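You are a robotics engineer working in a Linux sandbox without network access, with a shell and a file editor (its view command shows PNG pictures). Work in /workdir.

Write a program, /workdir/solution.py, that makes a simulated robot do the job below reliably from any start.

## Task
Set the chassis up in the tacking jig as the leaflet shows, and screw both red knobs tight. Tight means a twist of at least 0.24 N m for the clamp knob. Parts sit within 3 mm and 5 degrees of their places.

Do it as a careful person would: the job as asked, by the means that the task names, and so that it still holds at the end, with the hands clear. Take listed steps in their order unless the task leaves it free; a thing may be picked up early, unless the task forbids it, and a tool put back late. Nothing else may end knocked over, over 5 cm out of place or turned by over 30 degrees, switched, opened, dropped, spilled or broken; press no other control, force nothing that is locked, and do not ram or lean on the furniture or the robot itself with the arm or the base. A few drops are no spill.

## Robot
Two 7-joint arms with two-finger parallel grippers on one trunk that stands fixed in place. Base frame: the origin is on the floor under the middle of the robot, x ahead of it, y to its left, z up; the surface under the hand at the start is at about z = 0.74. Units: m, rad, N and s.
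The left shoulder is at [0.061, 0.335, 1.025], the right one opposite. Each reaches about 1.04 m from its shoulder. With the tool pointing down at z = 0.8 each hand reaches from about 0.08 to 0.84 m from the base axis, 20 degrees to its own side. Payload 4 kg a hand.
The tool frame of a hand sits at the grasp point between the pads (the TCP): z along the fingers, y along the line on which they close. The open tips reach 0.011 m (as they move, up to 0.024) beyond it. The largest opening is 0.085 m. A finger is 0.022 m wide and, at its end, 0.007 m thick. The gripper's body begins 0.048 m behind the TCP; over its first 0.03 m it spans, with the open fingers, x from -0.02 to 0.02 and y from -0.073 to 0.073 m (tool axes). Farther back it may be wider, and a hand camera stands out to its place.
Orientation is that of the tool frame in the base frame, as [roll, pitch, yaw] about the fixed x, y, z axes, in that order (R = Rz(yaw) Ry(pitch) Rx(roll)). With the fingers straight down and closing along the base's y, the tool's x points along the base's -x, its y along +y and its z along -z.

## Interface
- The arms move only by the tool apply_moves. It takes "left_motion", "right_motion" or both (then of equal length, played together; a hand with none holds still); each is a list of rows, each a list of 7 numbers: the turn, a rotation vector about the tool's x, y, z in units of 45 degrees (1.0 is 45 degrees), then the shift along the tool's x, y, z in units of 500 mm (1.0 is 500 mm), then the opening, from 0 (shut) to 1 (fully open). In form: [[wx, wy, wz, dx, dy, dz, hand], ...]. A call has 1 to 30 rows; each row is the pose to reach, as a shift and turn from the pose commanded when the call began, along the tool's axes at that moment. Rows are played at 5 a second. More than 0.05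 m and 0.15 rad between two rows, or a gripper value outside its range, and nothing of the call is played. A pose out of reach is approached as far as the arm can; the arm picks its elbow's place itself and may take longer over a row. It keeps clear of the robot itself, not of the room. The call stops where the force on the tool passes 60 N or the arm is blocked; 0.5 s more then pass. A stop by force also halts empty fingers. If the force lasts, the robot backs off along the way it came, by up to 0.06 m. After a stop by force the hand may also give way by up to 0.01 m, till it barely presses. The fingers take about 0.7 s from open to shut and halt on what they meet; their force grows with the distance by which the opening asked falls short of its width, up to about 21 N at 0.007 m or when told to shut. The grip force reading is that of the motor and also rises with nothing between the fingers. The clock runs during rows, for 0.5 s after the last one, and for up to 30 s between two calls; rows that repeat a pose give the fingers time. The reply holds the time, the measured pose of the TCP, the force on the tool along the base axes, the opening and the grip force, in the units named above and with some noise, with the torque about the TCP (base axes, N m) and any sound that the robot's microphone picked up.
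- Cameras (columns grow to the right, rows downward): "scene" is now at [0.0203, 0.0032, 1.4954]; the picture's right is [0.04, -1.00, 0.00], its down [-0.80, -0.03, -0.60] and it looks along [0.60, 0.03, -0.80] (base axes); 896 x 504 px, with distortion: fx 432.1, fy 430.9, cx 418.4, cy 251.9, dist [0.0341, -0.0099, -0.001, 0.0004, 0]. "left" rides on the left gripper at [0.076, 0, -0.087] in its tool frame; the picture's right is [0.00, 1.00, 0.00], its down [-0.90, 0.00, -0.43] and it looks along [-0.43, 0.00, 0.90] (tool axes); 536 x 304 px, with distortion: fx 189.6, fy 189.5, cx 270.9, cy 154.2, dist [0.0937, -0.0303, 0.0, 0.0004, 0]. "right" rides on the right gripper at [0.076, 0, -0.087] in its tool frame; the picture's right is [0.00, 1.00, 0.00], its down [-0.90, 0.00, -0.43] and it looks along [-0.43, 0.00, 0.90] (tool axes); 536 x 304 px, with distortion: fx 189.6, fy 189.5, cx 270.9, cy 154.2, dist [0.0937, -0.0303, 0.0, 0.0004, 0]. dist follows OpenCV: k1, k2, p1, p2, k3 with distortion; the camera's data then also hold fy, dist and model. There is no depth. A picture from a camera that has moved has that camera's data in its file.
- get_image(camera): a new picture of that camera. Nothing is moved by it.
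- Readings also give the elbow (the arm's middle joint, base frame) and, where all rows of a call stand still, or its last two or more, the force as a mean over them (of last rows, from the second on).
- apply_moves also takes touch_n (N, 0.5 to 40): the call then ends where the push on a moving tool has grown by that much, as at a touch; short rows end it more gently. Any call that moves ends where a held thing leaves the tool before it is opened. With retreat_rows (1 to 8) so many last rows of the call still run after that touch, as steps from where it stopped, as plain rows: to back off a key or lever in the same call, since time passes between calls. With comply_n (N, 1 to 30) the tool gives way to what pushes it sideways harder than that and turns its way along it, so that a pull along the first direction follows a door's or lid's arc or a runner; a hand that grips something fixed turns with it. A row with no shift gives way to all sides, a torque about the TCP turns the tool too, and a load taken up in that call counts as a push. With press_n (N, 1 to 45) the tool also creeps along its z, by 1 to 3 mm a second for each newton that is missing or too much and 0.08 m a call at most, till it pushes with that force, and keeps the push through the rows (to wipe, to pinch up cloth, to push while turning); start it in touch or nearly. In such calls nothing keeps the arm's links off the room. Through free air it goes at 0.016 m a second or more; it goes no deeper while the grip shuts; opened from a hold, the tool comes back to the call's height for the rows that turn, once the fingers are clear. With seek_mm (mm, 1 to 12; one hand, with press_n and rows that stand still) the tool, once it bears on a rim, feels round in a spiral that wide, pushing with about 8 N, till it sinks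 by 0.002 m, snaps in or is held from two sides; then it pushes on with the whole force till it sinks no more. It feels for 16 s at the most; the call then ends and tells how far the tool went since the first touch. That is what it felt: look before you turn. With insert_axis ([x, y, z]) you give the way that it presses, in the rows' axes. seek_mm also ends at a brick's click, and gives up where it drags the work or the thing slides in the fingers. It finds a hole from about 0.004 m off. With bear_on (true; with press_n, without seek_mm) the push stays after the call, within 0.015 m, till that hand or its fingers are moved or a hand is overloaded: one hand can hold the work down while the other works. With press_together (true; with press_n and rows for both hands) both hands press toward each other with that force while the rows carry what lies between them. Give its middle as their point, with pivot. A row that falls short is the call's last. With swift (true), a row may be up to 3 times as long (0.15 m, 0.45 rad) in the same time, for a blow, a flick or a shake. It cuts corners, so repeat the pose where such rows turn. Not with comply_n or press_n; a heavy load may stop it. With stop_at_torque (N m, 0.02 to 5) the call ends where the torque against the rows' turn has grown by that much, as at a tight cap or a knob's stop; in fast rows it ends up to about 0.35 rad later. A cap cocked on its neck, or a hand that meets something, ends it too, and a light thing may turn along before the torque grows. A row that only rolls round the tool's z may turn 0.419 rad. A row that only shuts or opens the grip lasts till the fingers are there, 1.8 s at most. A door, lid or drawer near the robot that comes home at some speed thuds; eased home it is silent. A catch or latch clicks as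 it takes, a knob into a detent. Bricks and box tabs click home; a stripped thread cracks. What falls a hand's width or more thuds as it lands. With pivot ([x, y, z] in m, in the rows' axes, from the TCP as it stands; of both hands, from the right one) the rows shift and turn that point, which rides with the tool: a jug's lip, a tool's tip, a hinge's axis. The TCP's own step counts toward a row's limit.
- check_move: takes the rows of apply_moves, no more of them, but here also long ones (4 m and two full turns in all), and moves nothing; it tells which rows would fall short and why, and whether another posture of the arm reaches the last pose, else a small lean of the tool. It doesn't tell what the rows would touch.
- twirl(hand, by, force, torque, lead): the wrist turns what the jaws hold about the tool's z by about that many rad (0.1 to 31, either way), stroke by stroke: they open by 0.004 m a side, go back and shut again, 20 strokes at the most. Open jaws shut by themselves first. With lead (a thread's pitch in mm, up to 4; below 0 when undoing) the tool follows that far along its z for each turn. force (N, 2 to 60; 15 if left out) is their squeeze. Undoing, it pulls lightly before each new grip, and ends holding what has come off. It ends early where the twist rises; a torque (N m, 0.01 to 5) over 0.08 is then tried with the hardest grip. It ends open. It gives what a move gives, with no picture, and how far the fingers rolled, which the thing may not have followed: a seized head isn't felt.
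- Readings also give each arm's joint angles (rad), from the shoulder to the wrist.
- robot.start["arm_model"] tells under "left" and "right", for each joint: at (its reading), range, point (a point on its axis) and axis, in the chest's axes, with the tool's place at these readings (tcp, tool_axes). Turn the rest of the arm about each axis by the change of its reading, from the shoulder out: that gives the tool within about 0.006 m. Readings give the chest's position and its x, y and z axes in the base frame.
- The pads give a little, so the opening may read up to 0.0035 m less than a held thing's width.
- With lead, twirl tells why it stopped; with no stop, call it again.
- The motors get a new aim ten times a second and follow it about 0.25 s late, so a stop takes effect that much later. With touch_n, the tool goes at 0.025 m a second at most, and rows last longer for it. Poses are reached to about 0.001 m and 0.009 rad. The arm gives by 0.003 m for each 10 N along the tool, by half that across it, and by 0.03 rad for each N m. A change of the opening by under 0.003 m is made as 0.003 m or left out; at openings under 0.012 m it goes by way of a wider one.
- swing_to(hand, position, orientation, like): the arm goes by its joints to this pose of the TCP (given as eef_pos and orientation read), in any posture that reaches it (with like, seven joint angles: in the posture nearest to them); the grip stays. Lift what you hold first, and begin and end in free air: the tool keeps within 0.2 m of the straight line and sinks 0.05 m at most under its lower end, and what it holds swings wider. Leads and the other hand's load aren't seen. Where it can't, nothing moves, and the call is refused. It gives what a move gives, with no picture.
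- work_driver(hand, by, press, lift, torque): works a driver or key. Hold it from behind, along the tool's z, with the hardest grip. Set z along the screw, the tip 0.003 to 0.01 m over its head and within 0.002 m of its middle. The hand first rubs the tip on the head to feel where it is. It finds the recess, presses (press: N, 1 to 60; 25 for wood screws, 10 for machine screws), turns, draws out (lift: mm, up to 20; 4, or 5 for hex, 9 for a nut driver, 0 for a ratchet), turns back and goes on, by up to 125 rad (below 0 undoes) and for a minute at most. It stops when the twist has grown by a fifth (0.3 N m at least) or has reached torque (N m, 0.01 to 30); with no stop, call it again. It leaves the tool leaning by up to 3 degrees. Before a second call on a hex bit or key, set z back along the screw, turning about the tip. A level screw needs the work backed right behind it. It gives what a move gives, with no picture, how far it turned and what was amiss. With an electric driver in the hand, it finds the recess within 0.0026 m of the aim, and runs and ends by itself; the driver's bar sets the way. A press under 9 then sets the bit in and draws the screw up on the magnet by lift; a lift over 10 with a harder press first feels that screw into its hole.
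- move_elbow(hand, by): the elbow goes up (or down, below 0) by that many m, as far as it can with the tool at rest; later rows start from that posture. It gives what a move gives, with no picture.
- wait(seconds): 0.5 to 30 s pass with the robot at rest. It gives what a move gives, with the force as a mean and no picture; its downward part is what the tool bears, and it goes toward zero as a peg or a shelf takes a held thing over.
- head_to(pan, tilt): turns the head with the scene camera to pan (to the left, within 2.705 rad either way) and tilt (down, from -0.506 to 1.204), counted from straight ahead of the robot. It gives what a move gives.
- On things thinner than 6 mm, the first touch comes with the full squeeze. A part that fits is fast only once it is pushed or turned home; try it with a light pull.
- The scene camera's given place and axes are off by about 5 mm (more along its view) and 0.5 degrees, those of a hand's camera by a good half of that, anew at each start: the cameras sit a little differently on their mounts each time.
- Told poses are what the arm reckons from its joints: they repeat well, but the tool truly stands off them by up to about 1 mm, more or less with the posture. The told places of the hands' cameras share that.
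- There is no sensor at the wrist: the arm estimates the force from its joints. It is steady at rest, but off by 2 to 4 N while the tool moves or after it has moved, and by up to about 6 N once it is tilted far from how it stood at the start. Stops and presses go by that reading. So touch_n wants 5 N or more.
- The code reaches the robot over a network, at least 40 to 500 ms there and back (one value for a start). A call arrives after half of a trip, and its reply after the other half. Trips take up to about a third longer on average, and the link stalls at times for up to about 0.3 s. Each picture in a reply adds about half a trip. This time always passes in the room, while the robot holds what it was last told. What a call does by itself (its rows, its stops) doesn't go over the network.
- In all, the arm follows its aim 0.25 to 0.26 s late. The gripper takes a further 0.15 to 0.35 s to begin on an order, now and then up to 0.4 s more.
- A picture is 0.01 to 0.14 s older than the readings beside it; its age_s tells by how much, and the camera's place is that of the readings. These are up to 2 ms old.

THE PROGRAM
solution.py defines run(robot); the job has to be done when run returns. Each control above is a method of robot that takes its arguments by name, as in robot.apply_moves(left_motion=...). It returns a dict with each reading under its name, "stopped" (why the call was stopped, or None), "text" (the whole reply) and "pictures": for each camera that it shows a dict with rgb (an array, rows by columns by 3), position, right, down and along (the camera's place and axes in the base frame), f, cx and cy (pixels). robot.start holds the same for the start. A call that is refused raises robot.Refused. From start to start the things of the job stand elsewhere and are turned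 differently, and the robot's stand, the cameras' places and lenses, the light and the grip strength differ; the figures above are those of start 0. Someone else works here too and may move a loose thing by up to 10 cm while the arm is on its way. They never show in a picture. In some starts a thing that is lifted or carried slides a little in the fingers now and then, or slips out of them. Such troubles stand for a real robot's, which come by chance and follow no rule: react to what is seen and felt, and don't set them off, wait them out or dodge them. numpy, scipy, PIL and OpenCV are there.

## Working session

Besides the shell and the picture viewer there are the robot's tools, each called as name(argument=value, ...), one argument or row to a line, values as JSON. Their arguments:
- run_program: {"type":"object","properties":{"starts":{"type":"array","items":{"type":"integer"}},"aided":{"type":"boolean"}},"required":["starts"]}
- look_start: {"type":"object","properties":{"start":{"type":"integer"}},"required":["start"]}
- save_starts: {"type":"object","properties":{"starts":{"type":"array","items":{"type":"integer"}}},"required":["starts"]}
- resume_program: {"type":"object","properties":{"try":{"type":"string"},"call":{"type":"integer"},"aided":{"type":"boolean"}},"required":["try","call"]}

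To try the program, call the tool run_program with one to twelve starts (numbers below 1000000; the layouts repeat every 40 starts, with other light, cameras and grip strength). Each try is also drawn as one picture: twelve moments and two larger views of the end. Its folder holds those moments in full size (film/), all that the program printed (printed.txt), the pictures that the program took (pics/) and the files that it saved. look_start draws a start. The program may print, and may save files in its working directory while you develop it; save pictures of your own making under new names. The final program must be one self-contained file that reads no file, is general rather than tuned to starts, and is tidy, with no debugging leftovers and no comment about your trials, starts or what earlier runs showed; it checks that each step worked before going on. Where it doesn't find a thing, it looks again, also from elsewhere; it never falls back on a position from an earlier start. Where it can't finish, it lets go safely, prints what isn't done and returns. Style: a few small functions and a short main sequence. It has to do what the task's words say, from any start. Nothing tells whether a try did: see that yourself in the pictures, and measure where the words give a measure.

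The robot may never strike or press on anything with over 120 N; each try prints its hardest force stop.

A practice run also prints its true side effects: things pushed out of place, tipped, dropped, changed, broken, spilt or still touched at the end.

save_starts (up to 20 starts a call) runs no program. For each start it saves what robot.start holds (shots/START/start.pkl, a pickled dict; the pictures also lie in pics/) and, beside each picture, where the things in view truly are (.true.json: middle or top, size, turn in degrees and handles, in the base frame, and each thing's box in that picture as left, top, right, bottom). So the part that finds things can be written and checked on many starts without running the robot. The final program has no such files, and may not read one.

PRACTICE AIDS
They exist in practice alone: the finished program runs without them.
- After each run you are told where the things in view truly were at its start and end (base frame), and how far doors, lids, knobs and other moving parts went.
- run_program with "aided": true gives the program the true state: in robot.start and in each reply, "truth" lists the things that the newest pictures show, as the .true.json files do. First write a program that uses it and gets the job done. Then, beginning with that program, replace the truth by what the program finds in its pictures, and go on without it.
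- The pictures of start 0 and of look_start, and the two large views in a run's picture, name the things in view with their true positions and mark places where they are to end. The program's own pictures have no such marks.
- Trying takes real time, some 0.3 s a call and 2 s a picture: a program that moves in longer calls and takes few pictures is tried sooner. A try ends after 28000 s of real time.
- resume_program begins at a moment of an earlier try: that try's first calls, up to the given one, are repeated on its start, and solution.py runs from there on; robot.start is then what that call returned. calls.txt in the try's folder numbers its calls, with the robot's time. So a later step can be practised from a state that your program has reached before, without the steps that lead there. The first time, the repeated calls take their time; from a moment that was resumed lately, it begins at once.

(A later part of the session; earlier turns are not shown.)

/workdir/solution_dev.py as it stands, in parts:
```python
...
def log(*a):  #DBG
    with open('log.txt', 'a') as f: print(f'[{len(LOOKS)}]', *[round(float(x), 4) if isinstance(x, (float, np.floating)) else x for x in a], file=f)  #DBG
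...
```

run_program(
  starts=[0,1,2,3,4,8],
  aided=true,
)

```text
start 0: the program ran to its end; ended at 429 s after 200 calls; force stops 0; side effects: none; picture: runs/013_start0/film.png
truly, at the start (base frame, m): chassis channel middle [0.443, 0.077, 0.76], turned -54.0 degrees; spine plate middle [0.707, 0.312, 0.767], turned -115.0 degrees; vented end wall middle [0.655, 0.399, 0.767], turned -25.0 degrees; arched divider middle [0.623, 0.33, 0.767], turned -25.0 degrees; arched divider middle [0.607, 0.295, 0.767], turned -25.0 degrees; vented end wall middle [0.639, 0.365, 0.767], turned -25.0 degrees; copper backing bar middle [0.479, -0.293, 0.746], turned 93.0 degrees; locating pin middle [0.603, -0.289, 0.762], turned 177.0 degrees; weld boss middle [0.587, 0.103, 0.768], turned -177.0 degrees; heel post middle [0.561, -0.276, 0.775], turned 84.0 degrees; clamp strap middle [0.514, -0.208, 0.745], turned -122.0 degrees; thick washer middle [0.664, -0.264, 0.768], turned -96.0 degrees; copper backing bar middle [0.909, -0.309, 0.746], turned -176.0 degrees; locating pin middle [0.527, -0.386, 0.762], turned -28.0 degrees; weld boss middle [0.587, 0.034, 0.768], turned -148.0 degrees; heel post middle [0.787, -0.031, 0.775], turned -7.0 degrees
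truly, at the end (base frame, m): chassis channel middle [0.443, 0.077, 0.76], turned -54.0 degrees; spine plate middle [0.707, 0.312, 0.767], turned -115.0 degrees; vented end wall middle [0.655, 0.399, 0.767], turned -25.0 degrees; arched divider middle [0.623, 0.33, 0.767], turned -25.0 degrees; arched divider middle [0.607, 0.295, 0.767], turned -25.0 degrees; vented end wall middle [0.639, 0.365, 0.767], turned -25.0 degrees; copper backing bar middle [0.62, 0.122, 0.762], turned 90.0 degrees; locating pin middle [0.603, -0.289, 0.762], turned 177.0 degrees; weld boss middle [0.396, -0.049, 0.748], turned 121.0 degrees; heel post middle [0.561, -0.276, 0.775], turned 84.0 degrees; clamp strap middle [0.514, -0.208, 0.745], turned -122.0 degrees; thick washer middle [0.664, -0.264, 0.768], turned -96.0 degrees; copper backing bar middle [0.909, -0.309, 0.746], turned -176.0 degrees; locating pin middle [0.527, -0.386, 0.762], turned -28.0 degrees; weld boss middle [0.484, -0.07, 0.748], turned -162.0 degrees; heel post middle [0.787, -0.031, 0.775], turned -7.0 degrees
Looking again: a part is out of reach or has too little room around it
Looking again: a part is out of reach or has too little room around it
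Looking again: a part is out of reach or has too little room around it
placed 1 jig [620.93  50.63]

start 1: the program ran to its end; ended at 1648 s after 602 calls; force stops 0; side effects: none; picture: runs/013_start1/film.png
truly, at the start (base frame, m): chassis channel middle [0.438, 0.05, 0.76], turned -83.0 degrees; spine plate middle [0.691, 0.373, 0.767], turned -86.0 degrees; vented end wall middle [0.603, 0.424, 0.767], turned 4.0 degrees; arched divider middle [0.609, 0.348, 0.767], turned 4.0 degrees; arched divider middle [0.612, 0.31, 0.767], turned 4.0 degrees; vented end wall middle [0.606, 0.386, 0.767], turned 4.0 degrees; copper backing bar middle [0.537, -0.417, 0.746], turned -2.0 degrees; locating pin middle [0.742, -0.018, 0.762], turned 33.0 degrees; weld boss middle [0.642, 0.035, 0.768], turned -149.0 degrees; heel post middle [0.759, 0.043, 0.775], turned -21.0 degrees; clamp strap middle [0.744, -0.471, 0.745], turned 27.0 degrees; thick washer middle [0.699, -0.276, 0.768], turned -90.0 degrees; copper backing bar middle [0.878, -0.287, 0.746], turned 97.0 degrees; locating pin middle [0.572, -0.155, 0.762], turned -5.0 degrees; weld boss middle [0.64, -0.202, 0.748], turned -32.0 degrees; heel post middle [0.607, -0.325, 0.775], turned 6.0 degrees
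truly, at the end (base frame, m): chassis channel middle [0.62, 0.05, 0.788], turned -90.0 degrees; spine plate middle [0.62, 0.05, 0.789], turned -90.0 degrees; vented end wall middle [0.62, -0.022, 0.789], turned 0.0 degrees; arched divider middle [0.62, 0.026, 0.789], turned 0.0 degrees; arched divider middle [0.62, 0.074, 0.789], turned 0.0 degrees; vented end wall middle [0.62, 0.122, 0.789], turned 0.0 degrees; copper backing bar middle [0.62, -0.022, 0.762], turned 90.0 degrees; locating pin middle [0.596, 0.098, 0.77], turned 94.0 degrees; weld boss middle [0.596, 0.098, 0.778], turned -104.0 degrees; heel post middle [0.62, 0.184, 0.783], turned -51.0 degrees; clamp strap middle [0.621, -0.055, 0.813], turned -90.0 degrees; thick washer middle [0.62, 0.154, 0.82], turned -45.0 degrees; copper backing bar middle [0.62, 0.122, 0.762], turned 90.0 degrees; locating pin middle [0.644, 0.002, 0.77], turned 70.0 degrees; weld boss middle [0.644, 0.002, 0.778], turned -30.0 degrees; heel post middle [0.62, -0.084, 0.783], turned 96.0 degrees
Looking again: the right arm did not get through: out of reach
placed 20 jig [620.79  49.16]

start 2: the program ran to its end; ended at 634 s after 285 calls; force stops 0; side effects: none; picture: runs/013_start2/film.png
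truly, at the start (base frame, m): chassis channel middle [0.442, 0.14, 0.76], turned 168.0 degrees; spine plate middle [0.748, 0.335, 0.767], turned -74.0 degrees; vented end wall middle [0.651, 0.366, 0.767], turned 16.0 degrees; arched divider middle [0.673, 0.293, 0.767], turned 16.0 degrees; arched divider middle [0.683, 0.257, 0.767], turned 16.0 degrees; vented end wall middle [0.662, 0.33, 0.767], turned 16.0 degrees; copper backing bar middle [0.791, 0.003, 0.746], turned -29.0 degrees; locating pin middle [0.538, -0.15, 0.762], turned 46.0 degrees; weld boss middle [0.561, -0.303, 0.748], turned 153.0 degrees; heel post middle [0.812, -0.083, 0.775], turned 98.0 degrees; clamp strap middle [0.627, -0.273, 0.745], turned -66.0 degrees; thick washer middle [0.749, -0.326, 0.768], turned -90.0 degrees; copper backing bar middle [0.483, -0.007, 0.746], turned 32.0 degrees; locating pin middle [0.811, -0.443, 0.762], turned 155.0 degrees; weld boss middle [0.681, -0.245, 0.748], turned -156.0 degrees; heel post middle [0.823, -0.158, 0.775], turned -88.0 degrees
truly, at the end (base frame, m): chassis channel middle [0.442, 0.14, 0.76], turned 168.0 degrees; spine plate middle [0.748, 0.335, 0.767], turned -74.0 degrees; vented end wall middle [0.651, 0.366, 0.767], turned 16.0 degrees; arched divider middle [0.673, 0.293, 0.767], turned 16.0 degrees; arched divider middle [0.683, 0.257, 0.767], turned 16.0 degrees; vented end wall middle [0.662, 0.33, 0.767], turned 16.0 degrees; copper backing bar middle [0.67, -0.072, 0.762], turned -90.0 degrees; locating pin middle [0.646, 0.048, 0.77], turned 1.0 degrees; weld boss middle [0.561, -0.303, 0.748], turned 153.0 degrees; heel post middle [0.812, -0.083, 0.775], turned 98.0 degrees; clamp strap middle [0.627,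 -0.273, 0.745], turned -66.0 degrees; thick washer middle [0.749, -0.326, 0.768], turned -90.0 degrees; copper backing bar middle [0.67, 0.072, 0.762], turned 90.0 degrees; locating pin middle [0.811, -0.443, 0.762], turned 154.0 degrees; weld boss middle [0.681, -0.245, 0.748], turned -156.0 degrees; heel post middle [0.823, -0.158, 0.775], turned -88.0 degrees
Looking again: the right arm did not get through: out of reach
Looking again: the right arm did not get through: out of reach
Looking again: the right arm did not get through: out of reach
placed 3 jig [670.03  -0.49]

start 3: the program ran to its end; ended at 1588 s after 613 calls; force stops 0; side effects: none; picture: runs/013_start3/film.png
truly, at the start (base frame, m): chassis channel middle [0.535, 0.374, 0.76], turned -137.0 degrees; spine plate middle [0.804, 0.378, 0.767], turned -84.0 degrees; vented end wall middle [0.715, 0.426, 0.767], turned 6.0 degrees; arched divider middle [0.723, 0.351, 0.767], turned 6.0 degrees; arched divider middle [0.727, 0.313, 0.767], turned 6.0 degrees; vented end wall middle [0.719, 0.388, 0.767], turned 6.0 degrees; copper backing bar middle [0.447, -0.083, 0.746], turned -73.0 degrees; locating pin middle [0.54, -0.418, 0.762], turned 151.0 degrees; weld boss middle [0.706, -0.403, 0.748], turned 137.0 degrees; heel post middle [0.731, -0.027, 0.775], turned -37.0 degrees; clamp strap middle [0.357, -0.352, 0.745], turned -74.0 degrees; thick washer middle [0.67, -0.274, 0.768], turned -86.0 degrees; copper backing bar middle [0.573, -0.274, 0.746], turned 139.0 degrees; locating pin middle [0.409, -0.228, 0.762], turned -46.0 degrees; weld boss middle [0.515, -0.204, 0.748], turned 98.0 degrees; heel post middle [0.77, -0.183, 0.775], turned -16.0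 degrees
truly, at the end (base frame, m): chassis channel middle [0.62, 0.051, 0.788], turned 90.0 degrees; spine plate middle [0.621, 0.05, 0.789], turned -90.0 degrees; vented end wall middle [0.62, -0.021, 0.789], turned 0.0 degrees; arched divider middle [0.62, 0.026, 0.789], turned 0.0 degrees; arched divider middle [0.621, 0.074, 0.789], turned 0.0 degrees; vented end wall middle [0.621, 0.123, 0.789], turned 0.0 degrees; copper backing bar middle [0.62, 0.122, 0.762], turned -90.0 degrees; locating pin middle [0.644, 0.002, 0.77], turned -104.0 degrees; weld boss middle [0.644, 0.002, 0.778], turned 151.0 degrees; heel post middle [0.62, 0.184, 0.783], turned -68.0 degrees; clamp strap middle [0.62, -0.056, 0.813], turned -90.0 degrees; thick washer middle [0.62, 0.154, 0.82], turned -40.0 degrees; copper backing bar middle [0.62, -0.022, 0.762], turned 90.0 degrees; locating pin middle [0.596, 0.098, 0.77], turned 30.0 degrees; weld boss middle [0.596, 0.099, 0.778], turned 95.0 degrees; heel post middle [0.62, -0.084, 0.783], turned 28.0 degrees
Looking again: the bar slipped out of the fingers
Looking again: the fingers did not get hold of the bar
placed 20 jig [619.85  50.05]

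start 4: the program ran to its end; ended at 1293 s after 512 calls; force stops 0; side effects: none; picture: runs/013_start4/film.png
truly, at the start (base frame, m): chassis channel middle [0.49, 0.331, 0.76], turned -64.0 degrees; spine plate middle [0.764, 0.344, 0.767], turned -85.0 degrees; vented end wall middle [0.675, 0.393, 0.767], turned 5.0 degrees; arched divider middle [0.682, 0.317, 0.767], turned 5.0 degrees; arched divider middle [0.686, 0.279, 0.767], turned 5.0 degrees; vented end wall middle [0.678, 0.355, 0.767], turned 5.0 degrees; copper backing bar middle [0.496, -0.105, 0.746], turned 10.0 degrees; locating pin middle [0.757, 0.007, 0.762], turned 32.0 degrees; weld boss middle [0.614, -0.243, 0.748], turned -108.0 degrees; heel post middle [0.595, -0.192, 0.775], turned -109.0 degrees; clamp strap middle [0.587, -0.368, 0.745], turned 130.0 degrees; thick washer middle [0.699, -0.276, 0.768], turned -90.0 degrees; copper backing bar middle [0.458, -0.006, 0.746], turned 100.0 degrees; locating pin middle [0.528, -0.295, 0.762], turned -93.0 degrees; weld boss middle [0.662, -0.255, 0.748], turned 16.0 degrees; heel post middle [0.829, -0.345, 0.775], turned 79.0 degrees
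truly, at the end (base frame, m): chassis channel middle [0.62, 0.05, 0.788], turned -90.0 degrees; spine plate middle [0.62, 0.05, 0.789], turned -90.0 degrees; vented end wall middle [0.62, -0.022, 0.789], turned 0.0 degrees; arched divider middle [0.62, 0.026, 0.789], turned 0.0 degrees; arched divider middle [0.62, 0.074, 0.789], turned 0.0 degrees; vented end wall middle [0.62, 0.122, 0.789], turned 0.0 degrees; copper backing bar middle [0.62, -0.022, 0.762], turned 90.0 degrees; heel post middle [0.62, 0.184, 0.783], turned -125.0 degrees; clamp strap middle [0.62, -0.054, 0.813], turned -90.0 degrees; copper backing bar middle [0.62, 0.122, 0.762], turned 90.0 degrees; locating pin middle [0.644, 0.002, 0.77], turned -3.0 degrees; weld boss middle [0.644, 0.002, 0.778], turned 44.0 degrees; heel post middle [0.62, -0.084, 0.783], turned 139.0 degrees; clamp strap middle [0.621, 0.155, 0.813], turned 90.0 degrees; clamp knob middle [0.62, 0.154, 0.832], turned 162.0 degrees; clamp knob middle [0.62, -0.054, 0.832], turned 137.0 degrees
placed 20 jig [618.46  50.98]

start 8: the program ran to its end; ended at 1064 s after 546 calls; force stops 0; side effects: none; picture: runs/013_start8/film.png
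truly, at the start (base frame, m): chassis channel middle [0.491, 0.261, 0.76], turned -123.0 degrees; spine plate middle [0.846, 0.371, 0.767], turned -93.0 degrees; vented end wall middle [0.765, 0.432, 0.767], turned -3.0 degrees; arched divider middle [0.761, 0.356, 0.767], turned -3.0 degrees; arched divider middle [0.759, 0.319, 0.767], turned -3.0 degrees; vented end wall middle [0.763, 0.394, 0.767], turned -3.0 degrees; copper backing bar middle [0.675, -0.178, 0.746], turned 176.0 degrees; locating pin middle [0.816, 0.081, 0.762], turned 179.0 degrees; weld boss middle [0.621, -0.078, 0.768], turned -37.0 degrees; heel post middle [0.692, -0.369, 0.775], turned -99.0 degrees; clamp strap middle [0.551, -0.169, 0.745], turned -76.0 degrees; thick washer middle [0.738, -0.263, 0.768], turned -90.0 degrees; copper backing bar middle [0.403, -0.142, 0.746], turned -178.0 degrees; locating pin middle [0.756, -0.082, 0.762], turned 7.0 degrees; weld boss middle [0.763, 0.048, 0.748], turned -168.0 degrees; heel post middle [0.895, -0.362, 0.775], turned 102.0 degrees
truly, at the end (base frame, m): chassis channel middle [0.671, 0.05, 0.788], turned 90.0 degrees; spine plate middle [0.67, 0.05, 0.789], turned 90.0 degrees; vented end wall middle [0.67, -0.022, 0.789], turned 0.0 degrees; arched divider middle [0.67, 0.026, 0.789], turned 0.0 degrees; arched divider middle [0.67, 0.074, 0.789], turned 0.0 degrees; vented end wall middle [0.671, 0.122, 0.789], turned 0.0 degrees; copper backing bar middle [0.67, 0.122, 0.762], turned 90.0 degrees; locating pin middle [0.646, 0.098, 0.77], turned 101.0 degrees; heel post middle [0.692, -0.369, 0.775], turned -99.0 degrees; clamp strap middle [0.551, -0.169, 0.745], turned -76.0 degrees; thick washer middle [0.738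, -0.263, 0.768], turned -90.0 degrees; copper backing bar middle [0.67, -0.023, 0.762], turned -90.0 degrees; weld boss middle [0.647, 0.098, 0.778], turned -166.0 degrees; heel post middle [0.67, 0.184, 0.783], turned 132.0 degrees; clamp strap middle [0.473, 0.08, 0.745], turned -141.0 degrees; thick washer middle [0.738, -0.315, 0.768], turned -90.0 degrees
Looking again: the channel did not go into its seat
Looking again: the left arm did not get through: out of reach
Looking again: no post was found
placed 13 jig [669.93  49.73]
```

```bash
cd /workdir/runs; grep -v -e ' jig ' -e ' large ' -e ' small ' -e ' plate ' -e ' gap ' -e ' down ' 013_start4/log.txt | sed -e 's/  */ /g' -e 's/\[ /[/g' | cut -c1-330
```

```text
[5] cal left [618.67 51.33 759.69] -89.9122 0.9878 [0.86 -1.37 2.87 1.46 6.53 -3.28]
[10] cal right [618.25 50.63 760. ] -90.0684 0.9932 [2.17 1.13 3.74 3.66 2.28 4.38]
[28] again bar 0.84 [-0.91 -0.21 0.39] tilt 0 2 TRUE [2.1 -1.2 0.4] t0
[28] PLAN bar left 1.36 lean [-7.5 -7.5] head 10 0 [27.22 0. 30.93] swing 0 from [0.46 -0. 0.75] to [0.62 0.12 0.76] seat 151.6
[29] hold 0.93 [-0.4 -0.35 -0. ][-0. -0. -0.] | 0.98 [-1.57 -0.37 2.01][0. -1.2 -0. ] 0.016 TRUE [1.9 -0.2 -0.1] t0
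[30] hold 0.86 [-0.06 0.16 -0. ][-0. -0. 0.2] | 0.89 [-0.95 0.08 2.33][0. -1.7 0. ] 0.016 TRUE [2.7 -0.1 0.8] t0
[30] lower [0.96 -0.32 -0.57] [0.04 0.06 -0.1 ] [-1. 0.9 1.7] False
[30] draw [0.98 -0.23 -0.12] [-9.7 2.2 5. ] False
[32] SEAT bar 0.93 [0.29 0.05 -0.71][2.6 0.8 0.1] TRUE [1.5 -1. 0.2] t0
[34] again bar 0.9 [-0.08 0.6 0.73] tilt 0 2 TRUE [0.9 -1. 0.3] t0
[34] PLAN bar left 1.35 lean [7.5 7.5] head -80 0 [27.22 0. 30.93] swing 0 from [0.5 -0.1 0.75] to [0.62 -0.02 0.76] seat 183.1
[35] hold 0.88 [-0.47 -0.8 -0. ][-0. -0. -0.1] | 0.93 [-0.33 -0.81 1.42][-0.1 -2.7 -0.1] 0.016 TRUE [1.6 -0.6 0.3] t0
[36] hold 0.95 [0.39 0.38 0. ][-0. 0. 0.1] | 0.95 [0.49 0.38 0.9 ][-0.1 -1.9 0. ] 0.016 TRUE [1.7 -0.7 0.3] t0
[36] lower [1.04 -0.62 0.97] [0.08 -0.6 -0.26] [-0.8 2.5 4.4] False
[36] draw [-2.44 -0.14 0.04] [2.6 1.4 3.8] False
[38] SEAT bar 0.98 [-0.24 0.6 -2.57][3. 0.4 -0.1] TRUE [1.5 -1. 0.2] t0
[40] again pin 0.61 [0.22 1.01 0.03] tilt 0 2 TRUE [0.6 -1.8 -0. ] t0
[40] PLAN pin left 1.04 lean [15. 15.] head -30 -90 [-2.06 1.19 40.31] swing 0 from [0.76 0.01 0.76] to [0.59 0.1 0.75] seat 214.3
[41] hold 0.54 [0.14 1.04 0. ][0. 0. 0.] | 0.84 [0.58 0.98 1.43][0.2 -0.2 0.1] 0.016 TRUE [1.6 -1.8 -0.8] t1
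[42] hold 0.89 [-0.22 -0.2 -0. ][-0. -0. -0.] | 0.94 [-0. -0.2 -0.57][-0. -1.1 -0. ] 0.016 TRUE [1.3 -0.7 1. ] t1
[42] lower [0.21 -0.18 -0.92] [-0.05 -0.15 -0.11] [-0.1 1.8 3.3] False
[44] SEAT pin 0.83 [0.01 0.45 -0.09][0.4 -1.2 0. ] TRUE [1.5 -1. 0.2] t0
[46] again pin 0.59 [0.06 -0.16 -0.37] tilt 0 2 TRUE [1.2 -0.1 0.2] t0
[46] PLAN pin right 0.34 lean [-0. 0.] head 0 90 [0. 0. 39.15] swing 0 from [0.53 -0.29 0.76] to [0.64 0. 0.75] seat 250.1
[47] hold 0.7 [0.26 -1.02 0. ][0. -0. -0.] | 0.74 [-0.32 -1.07 0.95][-0. -0.7 -0. ] 0.016 TRUE [1.5 0.4 -0.3] t0
[48] hold 0.74 [0.37 -0.14 0. ][-0. -0. -0.] | 0.86 [-0.31 -0.22 1.01][0.2 -0.4 0. ] 0.016 TRUE [1.3 0.1 0.1] t0
[48] lower [-0.43 -0.2 9.56] [0. -0.01 0.13] [-0.5 -0.5 0.8] True
[48] seek [-0.21 -0.28 0.07] [0.1 1.4 -1.1] stopped in row 3 (right hand): it sank and bears again, or is held from two sides; the commanded pose is now the measured one right joints allow a turn about the tool's z of: [4.363, -2.443] / the right tool went since the first touch: [-0.0008, -0.0012, 0.0002] / stopped in row 3 (rig
[50] SEAT pin 0.98 [-0.57 -0.41 -0.43][-0.4 -0.6 0. ] TRUE [1.5 -1. 0.2] t0
[52] again channel 0.91 [-0. 0.09 0.55] tilt 0 2 TRUE [1.1 -1. -0.5] t0
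[52] PLAN channel left 0.14 lean [0. 0.] head -64 -90 [0. 49. 39.52] swing 0 from [0.49 0.33 0.76] to [0.62 0.05 0.77] seat 298.8
[53] hold 0.56 [-0.21 0.89 -0.08][0.4 0.5 -0.1] | 0.79 [-0.05 1.29 0.85][-0.7 0.4 -0.1] 0.002 TRUE [0.8 -1.4 -1.1] t0
[54] hold 0.91 [0.59 0.1 0.13][-0. -0.5 -0.1] | 0.91 [0.6 0.09 0.15][0. -0.5 -0.1] 0.002 TRUE [1.4 -0.7 -0. ] t0
[54] lower [-0.47 0.36 0.44] [0.22 -0.3 -0.24] [0.9 2.1 -0.5] True
[56] SEAT channel 0.95 [0.38 0.65 0.24][-0.1 0. -0.4] TRUE [1.5 -1. 0.2] t0
[58] again boss 0.75 [0.08 0.08 -0.03] tilt 0 2 TRUE [1.1 -0.8 -0.2] t0
[58] PLAN boss right 0.12 lean [0. 0.] head -30 30 [0. 0. 26.15] swing 0 from [0.61 -0.24 0.75] to [0.59 0.1 0.77] seat 335.8
[59] hold 0.86 [0.09 -0.76 0. ][-0. -0. -0.] | 0.9 [0.46 -0.77 -0.53][-0.1 -1.2 -0. ] 0.0156 TRUE [1.5 -0.8 -0.8] t0
[60] hold 0.73 [0.1 -0.22 0. ][-0. -0. -0.] | 0.75 [0.35 -0.25 -0.34][-0.1 -1.4 -0. ] 0.0156 TRUE [1.8 -0.8 -0.8] t0
[60] lower [-0.17 -0.09 -2.23] [-0.18 0.32 -0.25] [0.2 0. 0.1] False
[62] SEAT boss 0.89 [-0.3 -0.34 1.06][-0.9 1.6 0. ] TRUE [1.5 -1. 0.2] t0
[64] again boss 0.58 [-0.35 0.29 -0.39] tilt 0 2 TRUE [1.6 -1. 0.2] t0
[64] PLAN boss right 0.48 lean [-4. -4.] head 0 30 [-6.28 -0. 27.09] swing 0 from [0.66 -0.25 0.75] to [0.64 0. 0.77] seat 367.1
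[65] hold 0.79 [-0.27 -0. -0. ][0. -0. -0.] | 0.92 [-0.85 -0.27 0.73][0. -3.7 -0. ] 0.0156 TRUE [1.9 0.1 0.4] t2
[66] hold 0.65 [-0.02 -0.62 0. ][0. -0. -0.] | 0.82 [-0.33 -0.6 0.58][0. -3.5 -0. ] 0.0156 TRUE [2. -0.6 0.6] t2
[66] lower [0.06 0.24 -2.1 ] [0.12 0.13 -0.25] [0.4 1.2 0.4] False
[68] SEAT boss 0.92 [-0.08 -0.08 0.22][-0.7 1. -0. ] TRUE [1.5 -1. 0.2] t0
[70] again wall 1.0 [0.15 -0.09 0.26] tilt 0 2 TRUE [1.2 -0.5 -0.3] t0
[70] PLAN wall left 0.57 lean [4. 4.] head 6 0 [-25.71 0. 43.46] swing 0 from [0.68 0.36 0.77] to [0.62 0.12 0.77] seat 404.5
[71] hold 0.77 [-0.06 -0.51 0. ][-0. 0. 0.] | 0.77 [-0.11 -0.5 -0.15][-0. -0.1 0. ] 0.002 TRUE [2. -0.7 -0.8] t0
[72] hold 0.73 [0.04 0.17 -0. ][0. -0. -0.] | 0.73 [0.01 0.16 -0.12][0. -0.1 0. ] 0.002 TRUE [1. -0.2 0.1] t0
[72] lower [-0.07 -0.48 0.39] [-0.05 -0.12 -0.31] [-0.6 0.4 5.2] False
[74] SEAT wall 0.99 [-0.16 0.07 -0.66][0.1 0.1 -0.4] TRUE [1.5 -1. 0.2] t0
[76] again wall 1.0 [0.03 -0.16 -0.12] tilt 0 2 TRUE [1.8 -0.2 0.1] t0
[76] PLAN wall left 0.58 lean [7.5 7.5] head 6 0 [-27.2 0. 37.31] swing 0 from [0.67 0.39 0.77] to [0.62 -0.02 0.77] seat 435.2
[77] hold 1.0 [0.06 -0.55 -0. ][-0. -0. -0.1] | 0.5 [0.17 0.3 1.2 ][-0. -0.7 0.8] 0.002 TRUE [1.3 -0.7 0.3] t0
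[78] hold 0.91 [-0.22 0.21 0. ][0. 0. 0.] | 0.88 [-0.29 0.21 -0.21][0. 0. 0.] 0.002 TRUE [1.2 -0.3 -0.3] t0
[78] lower [0.56 0.44 -0.16] [0.07 -0.09 -0.12] [-1.2 0.4 5.2] False
[80] SEAT wall 0.86 [1.77 -0.46 -0.55][-0.1 -0.8 -0.2] TRUE [2.5 0. 0.2] t0
[82] again divider 1.0 [-0.92 -0.17 -0.2 ] tilt 0 2 TRUE [1.5 -0.9 0.2] t0
[82] PLAN divider left 0.06 lean [-0. 0.] head 5 0 [0. -0. 37.52] swing 0 from [0.68 0.28 0.77] to [0.62 0.07 0.77] seat 466.7
[83] hold 1.0 [-0.01 -0.96 -0. ][-0. 0. -0.1] | 0.67 [-0.31 0.58 0.51][0. -0.1 0.2] 0.002 TRUE [1.4 -0.6 -0.3] t0
[84] hold 1.0 [-0.07 0.52 -0. ][0. 0. -0.] | 1.0 [0.21 0.51 -0.07][0. 0.5 -0. ] 0.002 TRUE [0.8 -0.4 -0.4] t0
[84] lower [0.76 -0.11 -0.32] [-0.04 -0.03 0.04] [0.9 1.3 4.3] False
[86] SEAT divider 0.85 [1.22 0.26 0.28][-0.1 0.1 -0. ] TRUE [2.5 -1. 0.2] t0
[88] again divider 0.98 [0.61 -0.18 0.14] tilt 0 2 TRUE [1.2 -0.6 -0.1] t0
[88] PLAN divider left 0.06 lean [-0. 0.] head 6 0 [0. -0. 37.52] swing 0 from [0.68 0.32 0.77] to [0.62 0.03 0.77] seat 497.0
[89] hold 1.0 [0.03 -0.47 0. ][-0. -0. 0.] | 0.68 [-0.21 1.03 0.58][0.1 -0.1 0.3] 0.002 TRUE [0.5 -0.1 -0.6] t0
[90] hold 1.0 [0.02 0.33 0. ][0. -0. -0.] | 1.0 [0.26 0.33 -0.08][0. 0.4 -0. ] 0.002 TRUE [1. -0.4 -0. ] t0
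[90] lower [-0. -0.31 0.07] [-0.05 -0.07 -0.08] [-0.8 1.7 4.5] False
[92] SEAT divider 0.85 [0.25 0.25 0.18][-0.1 -0.4 -0.2] TRUE [1.5 -1. 0.2] t0
[94] again spine 0.92 [0.37 0.03 -0.1 ] tilt 0 2 TRUE [1.3 -0.8 0.1] t0
[94] PLAN spine left 0.28 lean [-0. 0.] head -85 -90 [0. 0. 37.52] swing 0 from [0.76 0.34 0.77] to [0.62 0.05 0.77] seat 530.0
[95] hold 0.59 [-0.06 -0.01 0. ][-0. 0. -0.4] | 0.79 [-0.35 1.21 0.1 ][0.1 0.5 0.1] 0.002 TRUE [-0.2 -1.2 -0.8] t1
[96] hold 0.56 [0.01 0.22 -0. ][0. 0. -0.1] | 0.68 [0.89 0.3 -0.05][0. 0.3 -0.2] 0.002 TRUE [1. -1.7 -0.5] t1
[96] lower [-0.06 0.29 0.26] [-0.33 -0.33 -0.09] [-0.1 2.1 6. ] False
[98] SEAT spine 0.95 [0.22 -0.81 0.5 ][0.5 0.3 -0.2] TRUE [1.5 -1. 0.2] t0
[100] again post 0.71 [-0.14 0.18 -0.02] tilt 0 2 TRUE [1.5 -1. 0.7] t0
[100] PLAN post left 0.32 lean [7.5 7.5] head -45 -60 [-2.27 2.27 59.38] swing 0 from [0.59 -0.19 0.77] to [0.62 0.18 0.75] seat 561.1
[101] hold 0.88 [0.23 0.42 0. ][0. -0. 0.] | 1.0 [-0.07 0.64 0.51][0.2 -1. 0.1] 0.018 TRUE [1.3 -1.6 0.5] t1
[102] hold 0.73 [0.48 -0.07 0. ][0. -0. 0.] | 0.76 [2.06 0.28 -0.56][-0.2 1.1 -0.1] 0.018 TRUE [1.4 -0.9 0.4] t1
[102] lower [0.27 -0.61 0.96] [-0.09 -0.05 -0.28] [-0.4 1.1 2.3] True
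[104] SEAT post 0.85 [0.25 0.13 0.02][-0.1 -0.2 0. ] TRUE [1.6 -1. 1.2] t0
[106] again post 0.68 [0.62 0.71 -0.49] tilt 0 2 TRUE [1.4 -1.2 0.8] t0
[106] PLAN post right 0.45 lean [15. 15.] head 0 60 [-2.36 -0. 58.75] swing 0 from [0.83 -0.34 0.77] to [0.62 -0.08 0.75] seat 598.2
[107] hold 1.0 [-0.27 -1.02 -0. ][-0. 0. -0.] | 1.0 [-0.77 -0.97 0.6 ][-0.1 0.9 -0.1] 0.0176 TRUE [2.2 -0.1 0.5] t0
[108] hold 0.79 [0.09 -0.15 0. ][-0. 0. -0.] | 0.73 [0.6 -0.29 0.34][0.1 1.8 0.1] 0.0176 TRUE [1.9 -0.8 1. ] t0
[108] lower [-0.41 0.29 9.9 ] [-0.01 0.09 -0.32] [-0.1 0.6 -3.2] True
[108] seek [-0.42 0.08 0.3 ] [-0.2 0. 0.1] stopped in row 3 (right hand): it sank and bears again, or is held from two sides; the commanded pose is now the measured one right joints allow a turn about the tool's z of: [4.363, -3.142] / the right tool went since the first touch: [-0.0009, 0.0003, -0.0107] / stopped in row 3 (righ
[110] SEAT post 0.9 [0.11 -0.38 -0.29][-0. -0.1 0. ] TRUE [1.5 -1. 1.2] t0
[112] again strap 0.9 [0.27 0.12 0.36] tilt 0 2 TRUE [75.3 -157.7 -0.1] t0
[112] PLAN strap left 0.42 lean [0. 0.] head 13 -90 [4. 0. 25.77] swing 0 from [0.51 -0.21 0.75] to [0.62 0.16 0.81] seat 640.7
[113] hold 0.95 [-0.53 1.14 -0. ][-0. -0. -0.1] | 0.92 [-0.88 1.14 0.58][-0.1 -0.6 -0.1] 0.0248 TRUE [-30.4 -524.6 -129.6] t0
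[114] hold 0.92 [0.51 -0. 0. ][-0. -0. 0.] | 0.91 [0.35 0. 0.35][-0.1 -0.3 -0. ] 0.0248 TRUE [-32.2 -524.2 -106.3] t0
[114] lower [0.11 -0.46 0.63] [0.09 0.01 0.23] [-0.5 1.1 4.3] False
[116] SEAT strap 0.86 [1.37 1.06 -1.67][1. 0.6 0.2] TRUE [-31.4 -524. -67.8] t0
[118] again strap 0.92 [0.5 0.16 -0.53] tilt 0 2 TRUE [0.5 -1. -0.3] t0
[118] PLAN strap right 0.25 lean [-4. -4.] head -50 90 [-1.69 0. 25.71] swing 0 from [0.59 -0.37 0.75] to [0.62 -0.05 0.81] seat 678.7
[119] hold 0.9 [0.21 -0.85 0. ][0. 0. 0.] | 0.92 [0.56 -0.82 -0.64][-0. 0.6 0. ] 0.0252 TRUE [1.8 -0.5 -0.7] t0
[120] hold 0.9 [-0.25 -0.09 -0. ][-0. 0. -0.] | 0.92 [0.09 -0.07 -0.61][-0. 0.4 -0. ] 0.0252 TRUE [1.7 -0.1 0. ] t0
[120] lower [-0.01 0.16 0.35] [-0.03 -0.07 -0.11] [0.1 -0.6 1.3] True
[122] SEAT strap 0.93 [0.13 0.41 0.2 ][-0.8 -0. -0.1] TRUE [1.5 0. 0.2] t0
[124] again washer 0.64 [-0.24 0.17 -0.12] tilt 0 2 TRUE [1.5 -1. -0.2] t0
[124] PLAN washer right 0.34 lean [7.5 7.5] head 0 45 [0.82 -0. 23.67] swing 0 from [0.7 -0.27 0.77] to [0.62 0.15 0.82] seat 713.5
[125] hold 0.85 [0.01 -0.76 0. ][-0. 0. -0.] | 0.87 [-0.01 -0.83 0.07][-0.1 2.9 -0. ] 0.0228 TRUE [2.2 -0.8 -0.1] t3
[126] hold 0.77 [0.08 -0.13 0. ][0. 0. 0.] | 0.78 [-0.33 -0.04 0.74][0.1 -3.1 0. ] 0.0228 TRUE [1.9 -0.6 -0.1] t3
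[126] lower [0.09 -0.01 -1.09] [-0.16 -0.25 0.47] [0.9 0.3 0.2] False
[128] SEAT washer 0.98 [-0.45 0.29 -1.48][1.5 -0.5 0. ] TRUE [1.6 0. 0.2] t0
[130] again washer 0.63 [0.31 0.29 -0.75] tilt 0 2 TRUE [-78. 481.7 52.1] t0
[130] PLAN washer right 0.01 lean [-0. 0.] head 0 30 [0. 0. 22.88] swing 0 from [0.7 -0.33 0.77] to [0.62 -0.05 0.82] seat 744.5
[131] hold 0.74 [-0.53 -0.61 -0. ][0. 0. 0.] | 0.76 [-0.46 -0.64 -0.32][0.1 2.8 -0. ] 0.0228 TRUE [1.6 207.2 -50.8] t0
[132] hold 0.74 [0.01 -0.26 0. ][0. -0. 0.] | 0.78 [-0.76 -0.14 0.91][0.1 1.5 -0. ] 0.0228 TRUE [0.9 208. -28.1] t0
[132] lower [-0.17 -0.06 -1.72] [-0.08 0. -0.32] [1.3 0.9 2.1] False
[134] SEAT washer 0.98 [0.33 -0.51 -0.51][0. -0.2 0. ] TRUE [1.5 208. 0.2] t0
[136] again knob 0.89 [0.03 0.33 0.66] tilt 0 2 
[136] PLAN knob left 0.05 lean [-0. 0.] head -90 -15 [-0. 0. 30.22] swing 0 from [0.58 -0.13 0.75] to [0.62 0.15 0.82] seat 781.8
[137] hold 0.86 [-0.11 -0.09 0. ][0. 0. -0.] | 0.83 [-1.66 -0.12 2.07][-0. 1.5 0. ] 0.032 
[138] hold 0.83 [-0.03 -0.02 0. ][0. 0. -0.] | 0.83 [-1.34 -0.07 1.75][0. 1.2 -0. ] 0.032 
[138] lower [0.51 0.33 -1.96] [-0.02 -0.12 0.03] [-0.4 1.5 1.5] False
[138] seek [0.48 -0.49 -10.06] [-6.6 -1.1 9.1] None left joints allow a turn about the tool's z of: [3.665, -3.491] / the left tool went since the first touch: [0.0, 0.0002, -0.0004]
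[138] twirl [619.9 154.4 857.5] -2.841 0.0472 None fingers rolled: 15.882 / strokes: 6
[138] twirl [620. 154.5 854.6] -2.861 0.0472 None fingers rolled: 12.566 / strokes: 5
[138] twirl [620.1 154.6 853. ] -0.67 0.0472 the twist at the wrist rose to the torque asked for fingers rolled: 9.652 / strokes: 6 / stopped: the twist at the wrist rose to the torque asked for
[140] SEAT knob 0.73 [0.06 0.31 0.09][3. -1.1 0. ] 
[142] again knob 0.89 [-0.06 0.52 -0.19] tilt 0 2 
[142] PLAN knob right 0.29 lean [15. 15.] head 15 60 [-2.07 -0.55 27.42] swing 0 from [0.83 -0.28 0.75] to [0.46 0. 0.74] stop 1027.3
[143] hold 0.8 [0.17 -0.94 0. ][-0. 0. -0.] | 0.85 [0.08 -1.06 0.17][-0.1 -2.4 -0.1] 0.0316 
[143] lower [0.77 0.14 0.26] [0.13 -0.34 -0.11] [0. -0.2 3.2] False
[145] again knob 0.87 [0.77 0.53 0.33] tilt 0 2 
[145] PLAN knob left 0.03 lean [-0. 0.] head -45 -30 [0. 0. 30.22] swing 0 from [0.46 0. 0.75] to [0.62 -0.05 0.82] seat 1060.7
[146] hold 0.87 [0.09 0.11 0. ][0. -0. -0.] | 0.8 [-1.3 0.11 1.82][0.1 -1.5 0. ] 0.0316 
[147] hold 0.93 [-0.5 -0.04 -0. ][-0. -0. -0.] | 0.87 [-1.54 -0.04 1.25][0. -1.8 0. ] 0.0316 
[147] lower [0.25 -0.07 -1.35] [0.12 0.04 -0.03] [-0.9 1.3 1.8] False
[147] seek [-0.53 0.2 -10.85] [1. 1.1 3.1] stopped in row 3 (left hand): it sank and bears again, or is held from two sides; the commanded pose is now the measured one left joints allow a turn about the tool's z of: [3.491, -3.142] / the left tool went since the first touch: [-0.0004, 0.0004, -0.0001] / stopped in row 3 (left ha
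[147] twirl [619.8 -53.6 857.6] -2.854 0.0472 None fingers rolled: 15.708 / strokes: 6
[147] twirl [619. -53.5 855.4] -2.709 0.0472 None fingers rolled: 12.392 / strokes: 5
[147] twirl [620. -53.3 854.2] -0.379 0.0472 the twist at the wrist rose to the torque asked for fingers rolled: 9.652 / strokes: 6 / stopped: the twist at the wrist rose to the torque asked for
[149] SEAT knob 0.74 [0.4 0.32 -0.01][0.7 0.5 0. ] 
[149] END 1368 cpu 74
```

```bash
cd /workdir/runs; ls 013_start4 013_start4/film | head -40; cat > /workdir/dev/lg.sh <<'E'
#!/bin/sh
# lg.sh run pattern [before] [after]
grep -v -e ' jig ' -e ' large ' -e ' plate ' /workdir/runs/$1/log.txt | sed -e 's/  */ /g' -e 's/\[ /[/g' -e 's/-0\. /0 /g' -e 's/-0\.\]/0]/g' -e 's/\b0\. /0 /g' -e 's/\b0\.\]/0]/g' -e 's/stopped in row . (.* hand): it sank and bears.*/SANK/' | grep -E -B${3:-0} -A${4:-0} "$2" | cut -c1-${W:-260}
E
chmod +x /workdir/dev/lg.sh; cd /workdir/dev; for s in 1 2 8; do echo == $s; W=700 ./lg.sh 013_start$s "drive" 2 0 | head -40; done
```

```text
013_start4:
calls.txt
film
film.png
log.txt
looks.pkl
pics
printed.txt
solution.py

013_start4/film:
00_0s.png
01_32s.png
02_67s.png
03_142s.png
04_201s.png
05_282s.png
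06_397s.png
07_548s.png
08_716s.png
09_941s.png
10_1151s.png
11_1293s.png
== 1
[42] seek [-1.55 0.3 -1. ] [2.6 -6.2 6.3] None right joints allow a turn about the tool's z of: [3.142, -4.189] / the right tool went since the first touch: [-0.0021, -0.0008, -0.0016]
[42] draw [-2.36 0.47 -0.92] [8. -5.2 4.7] False
[42] drive right [0.59 -0.02 0.81] [0.59 -0.02 0.82] [0.236, 0.958, -0.634, 1.311, 0.682, 0.97, -0.953] None 9]
== 2
[53] down [-0.35 -0.81 -0.38] None
[53] gap 0.0157 [-0.9 1.1 0.4]
[53] drive right [0.71 -0.11 0.84] [0.69 -0.05 0.83] [3.06, -1.396, 1.571, 0.798, 1.375, 1.604, 0.548] None 604, 0.548]
--
[74] down [0 0.14 -0.95] None
[74] gap 0.0157 [-0.8 0.7 0.5]
[74] drive right [0.71 -0.12 0.85] [0.69 -0.05 0.83] [3.063, -1.37, 1.595, 0.778, 1.347, 1.611, 0.543] None .611, 0.543]
--
[95] down [0.3 0.13 -1.45] None
[95] gap 0.0157 [-1.4 0.7 0 ]
[95] drive right [0.71 -0.11 0.85] [0.69 -0.05 0.83] [3.06, -1.377, 1.578, 0.791, 1.36, 1.609, 0.543] None 09, 0.543]
== 8
[88] lower [-0.53 0.11 3.62] [-0.05 0.35 0.06] [-2.5 0.3 -2.8] True
[88] seek [-2.31 2.8 5.46] [2.2 -6.9 3.3] None left joints allow a turn about the tool's z of: [2.618, -4.712] / the left tool went since the first touch: [-0.0036, 0.003, -0.0001]
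[88] drive left [0.62 0.06 0.83] [0.62 0.05 0.84] [0.192, 0.979, -0.606, 1.157, 0.581, 1.119, 0.766] None _wrist_torque: [-0.01, 0.23, 0.1]
```

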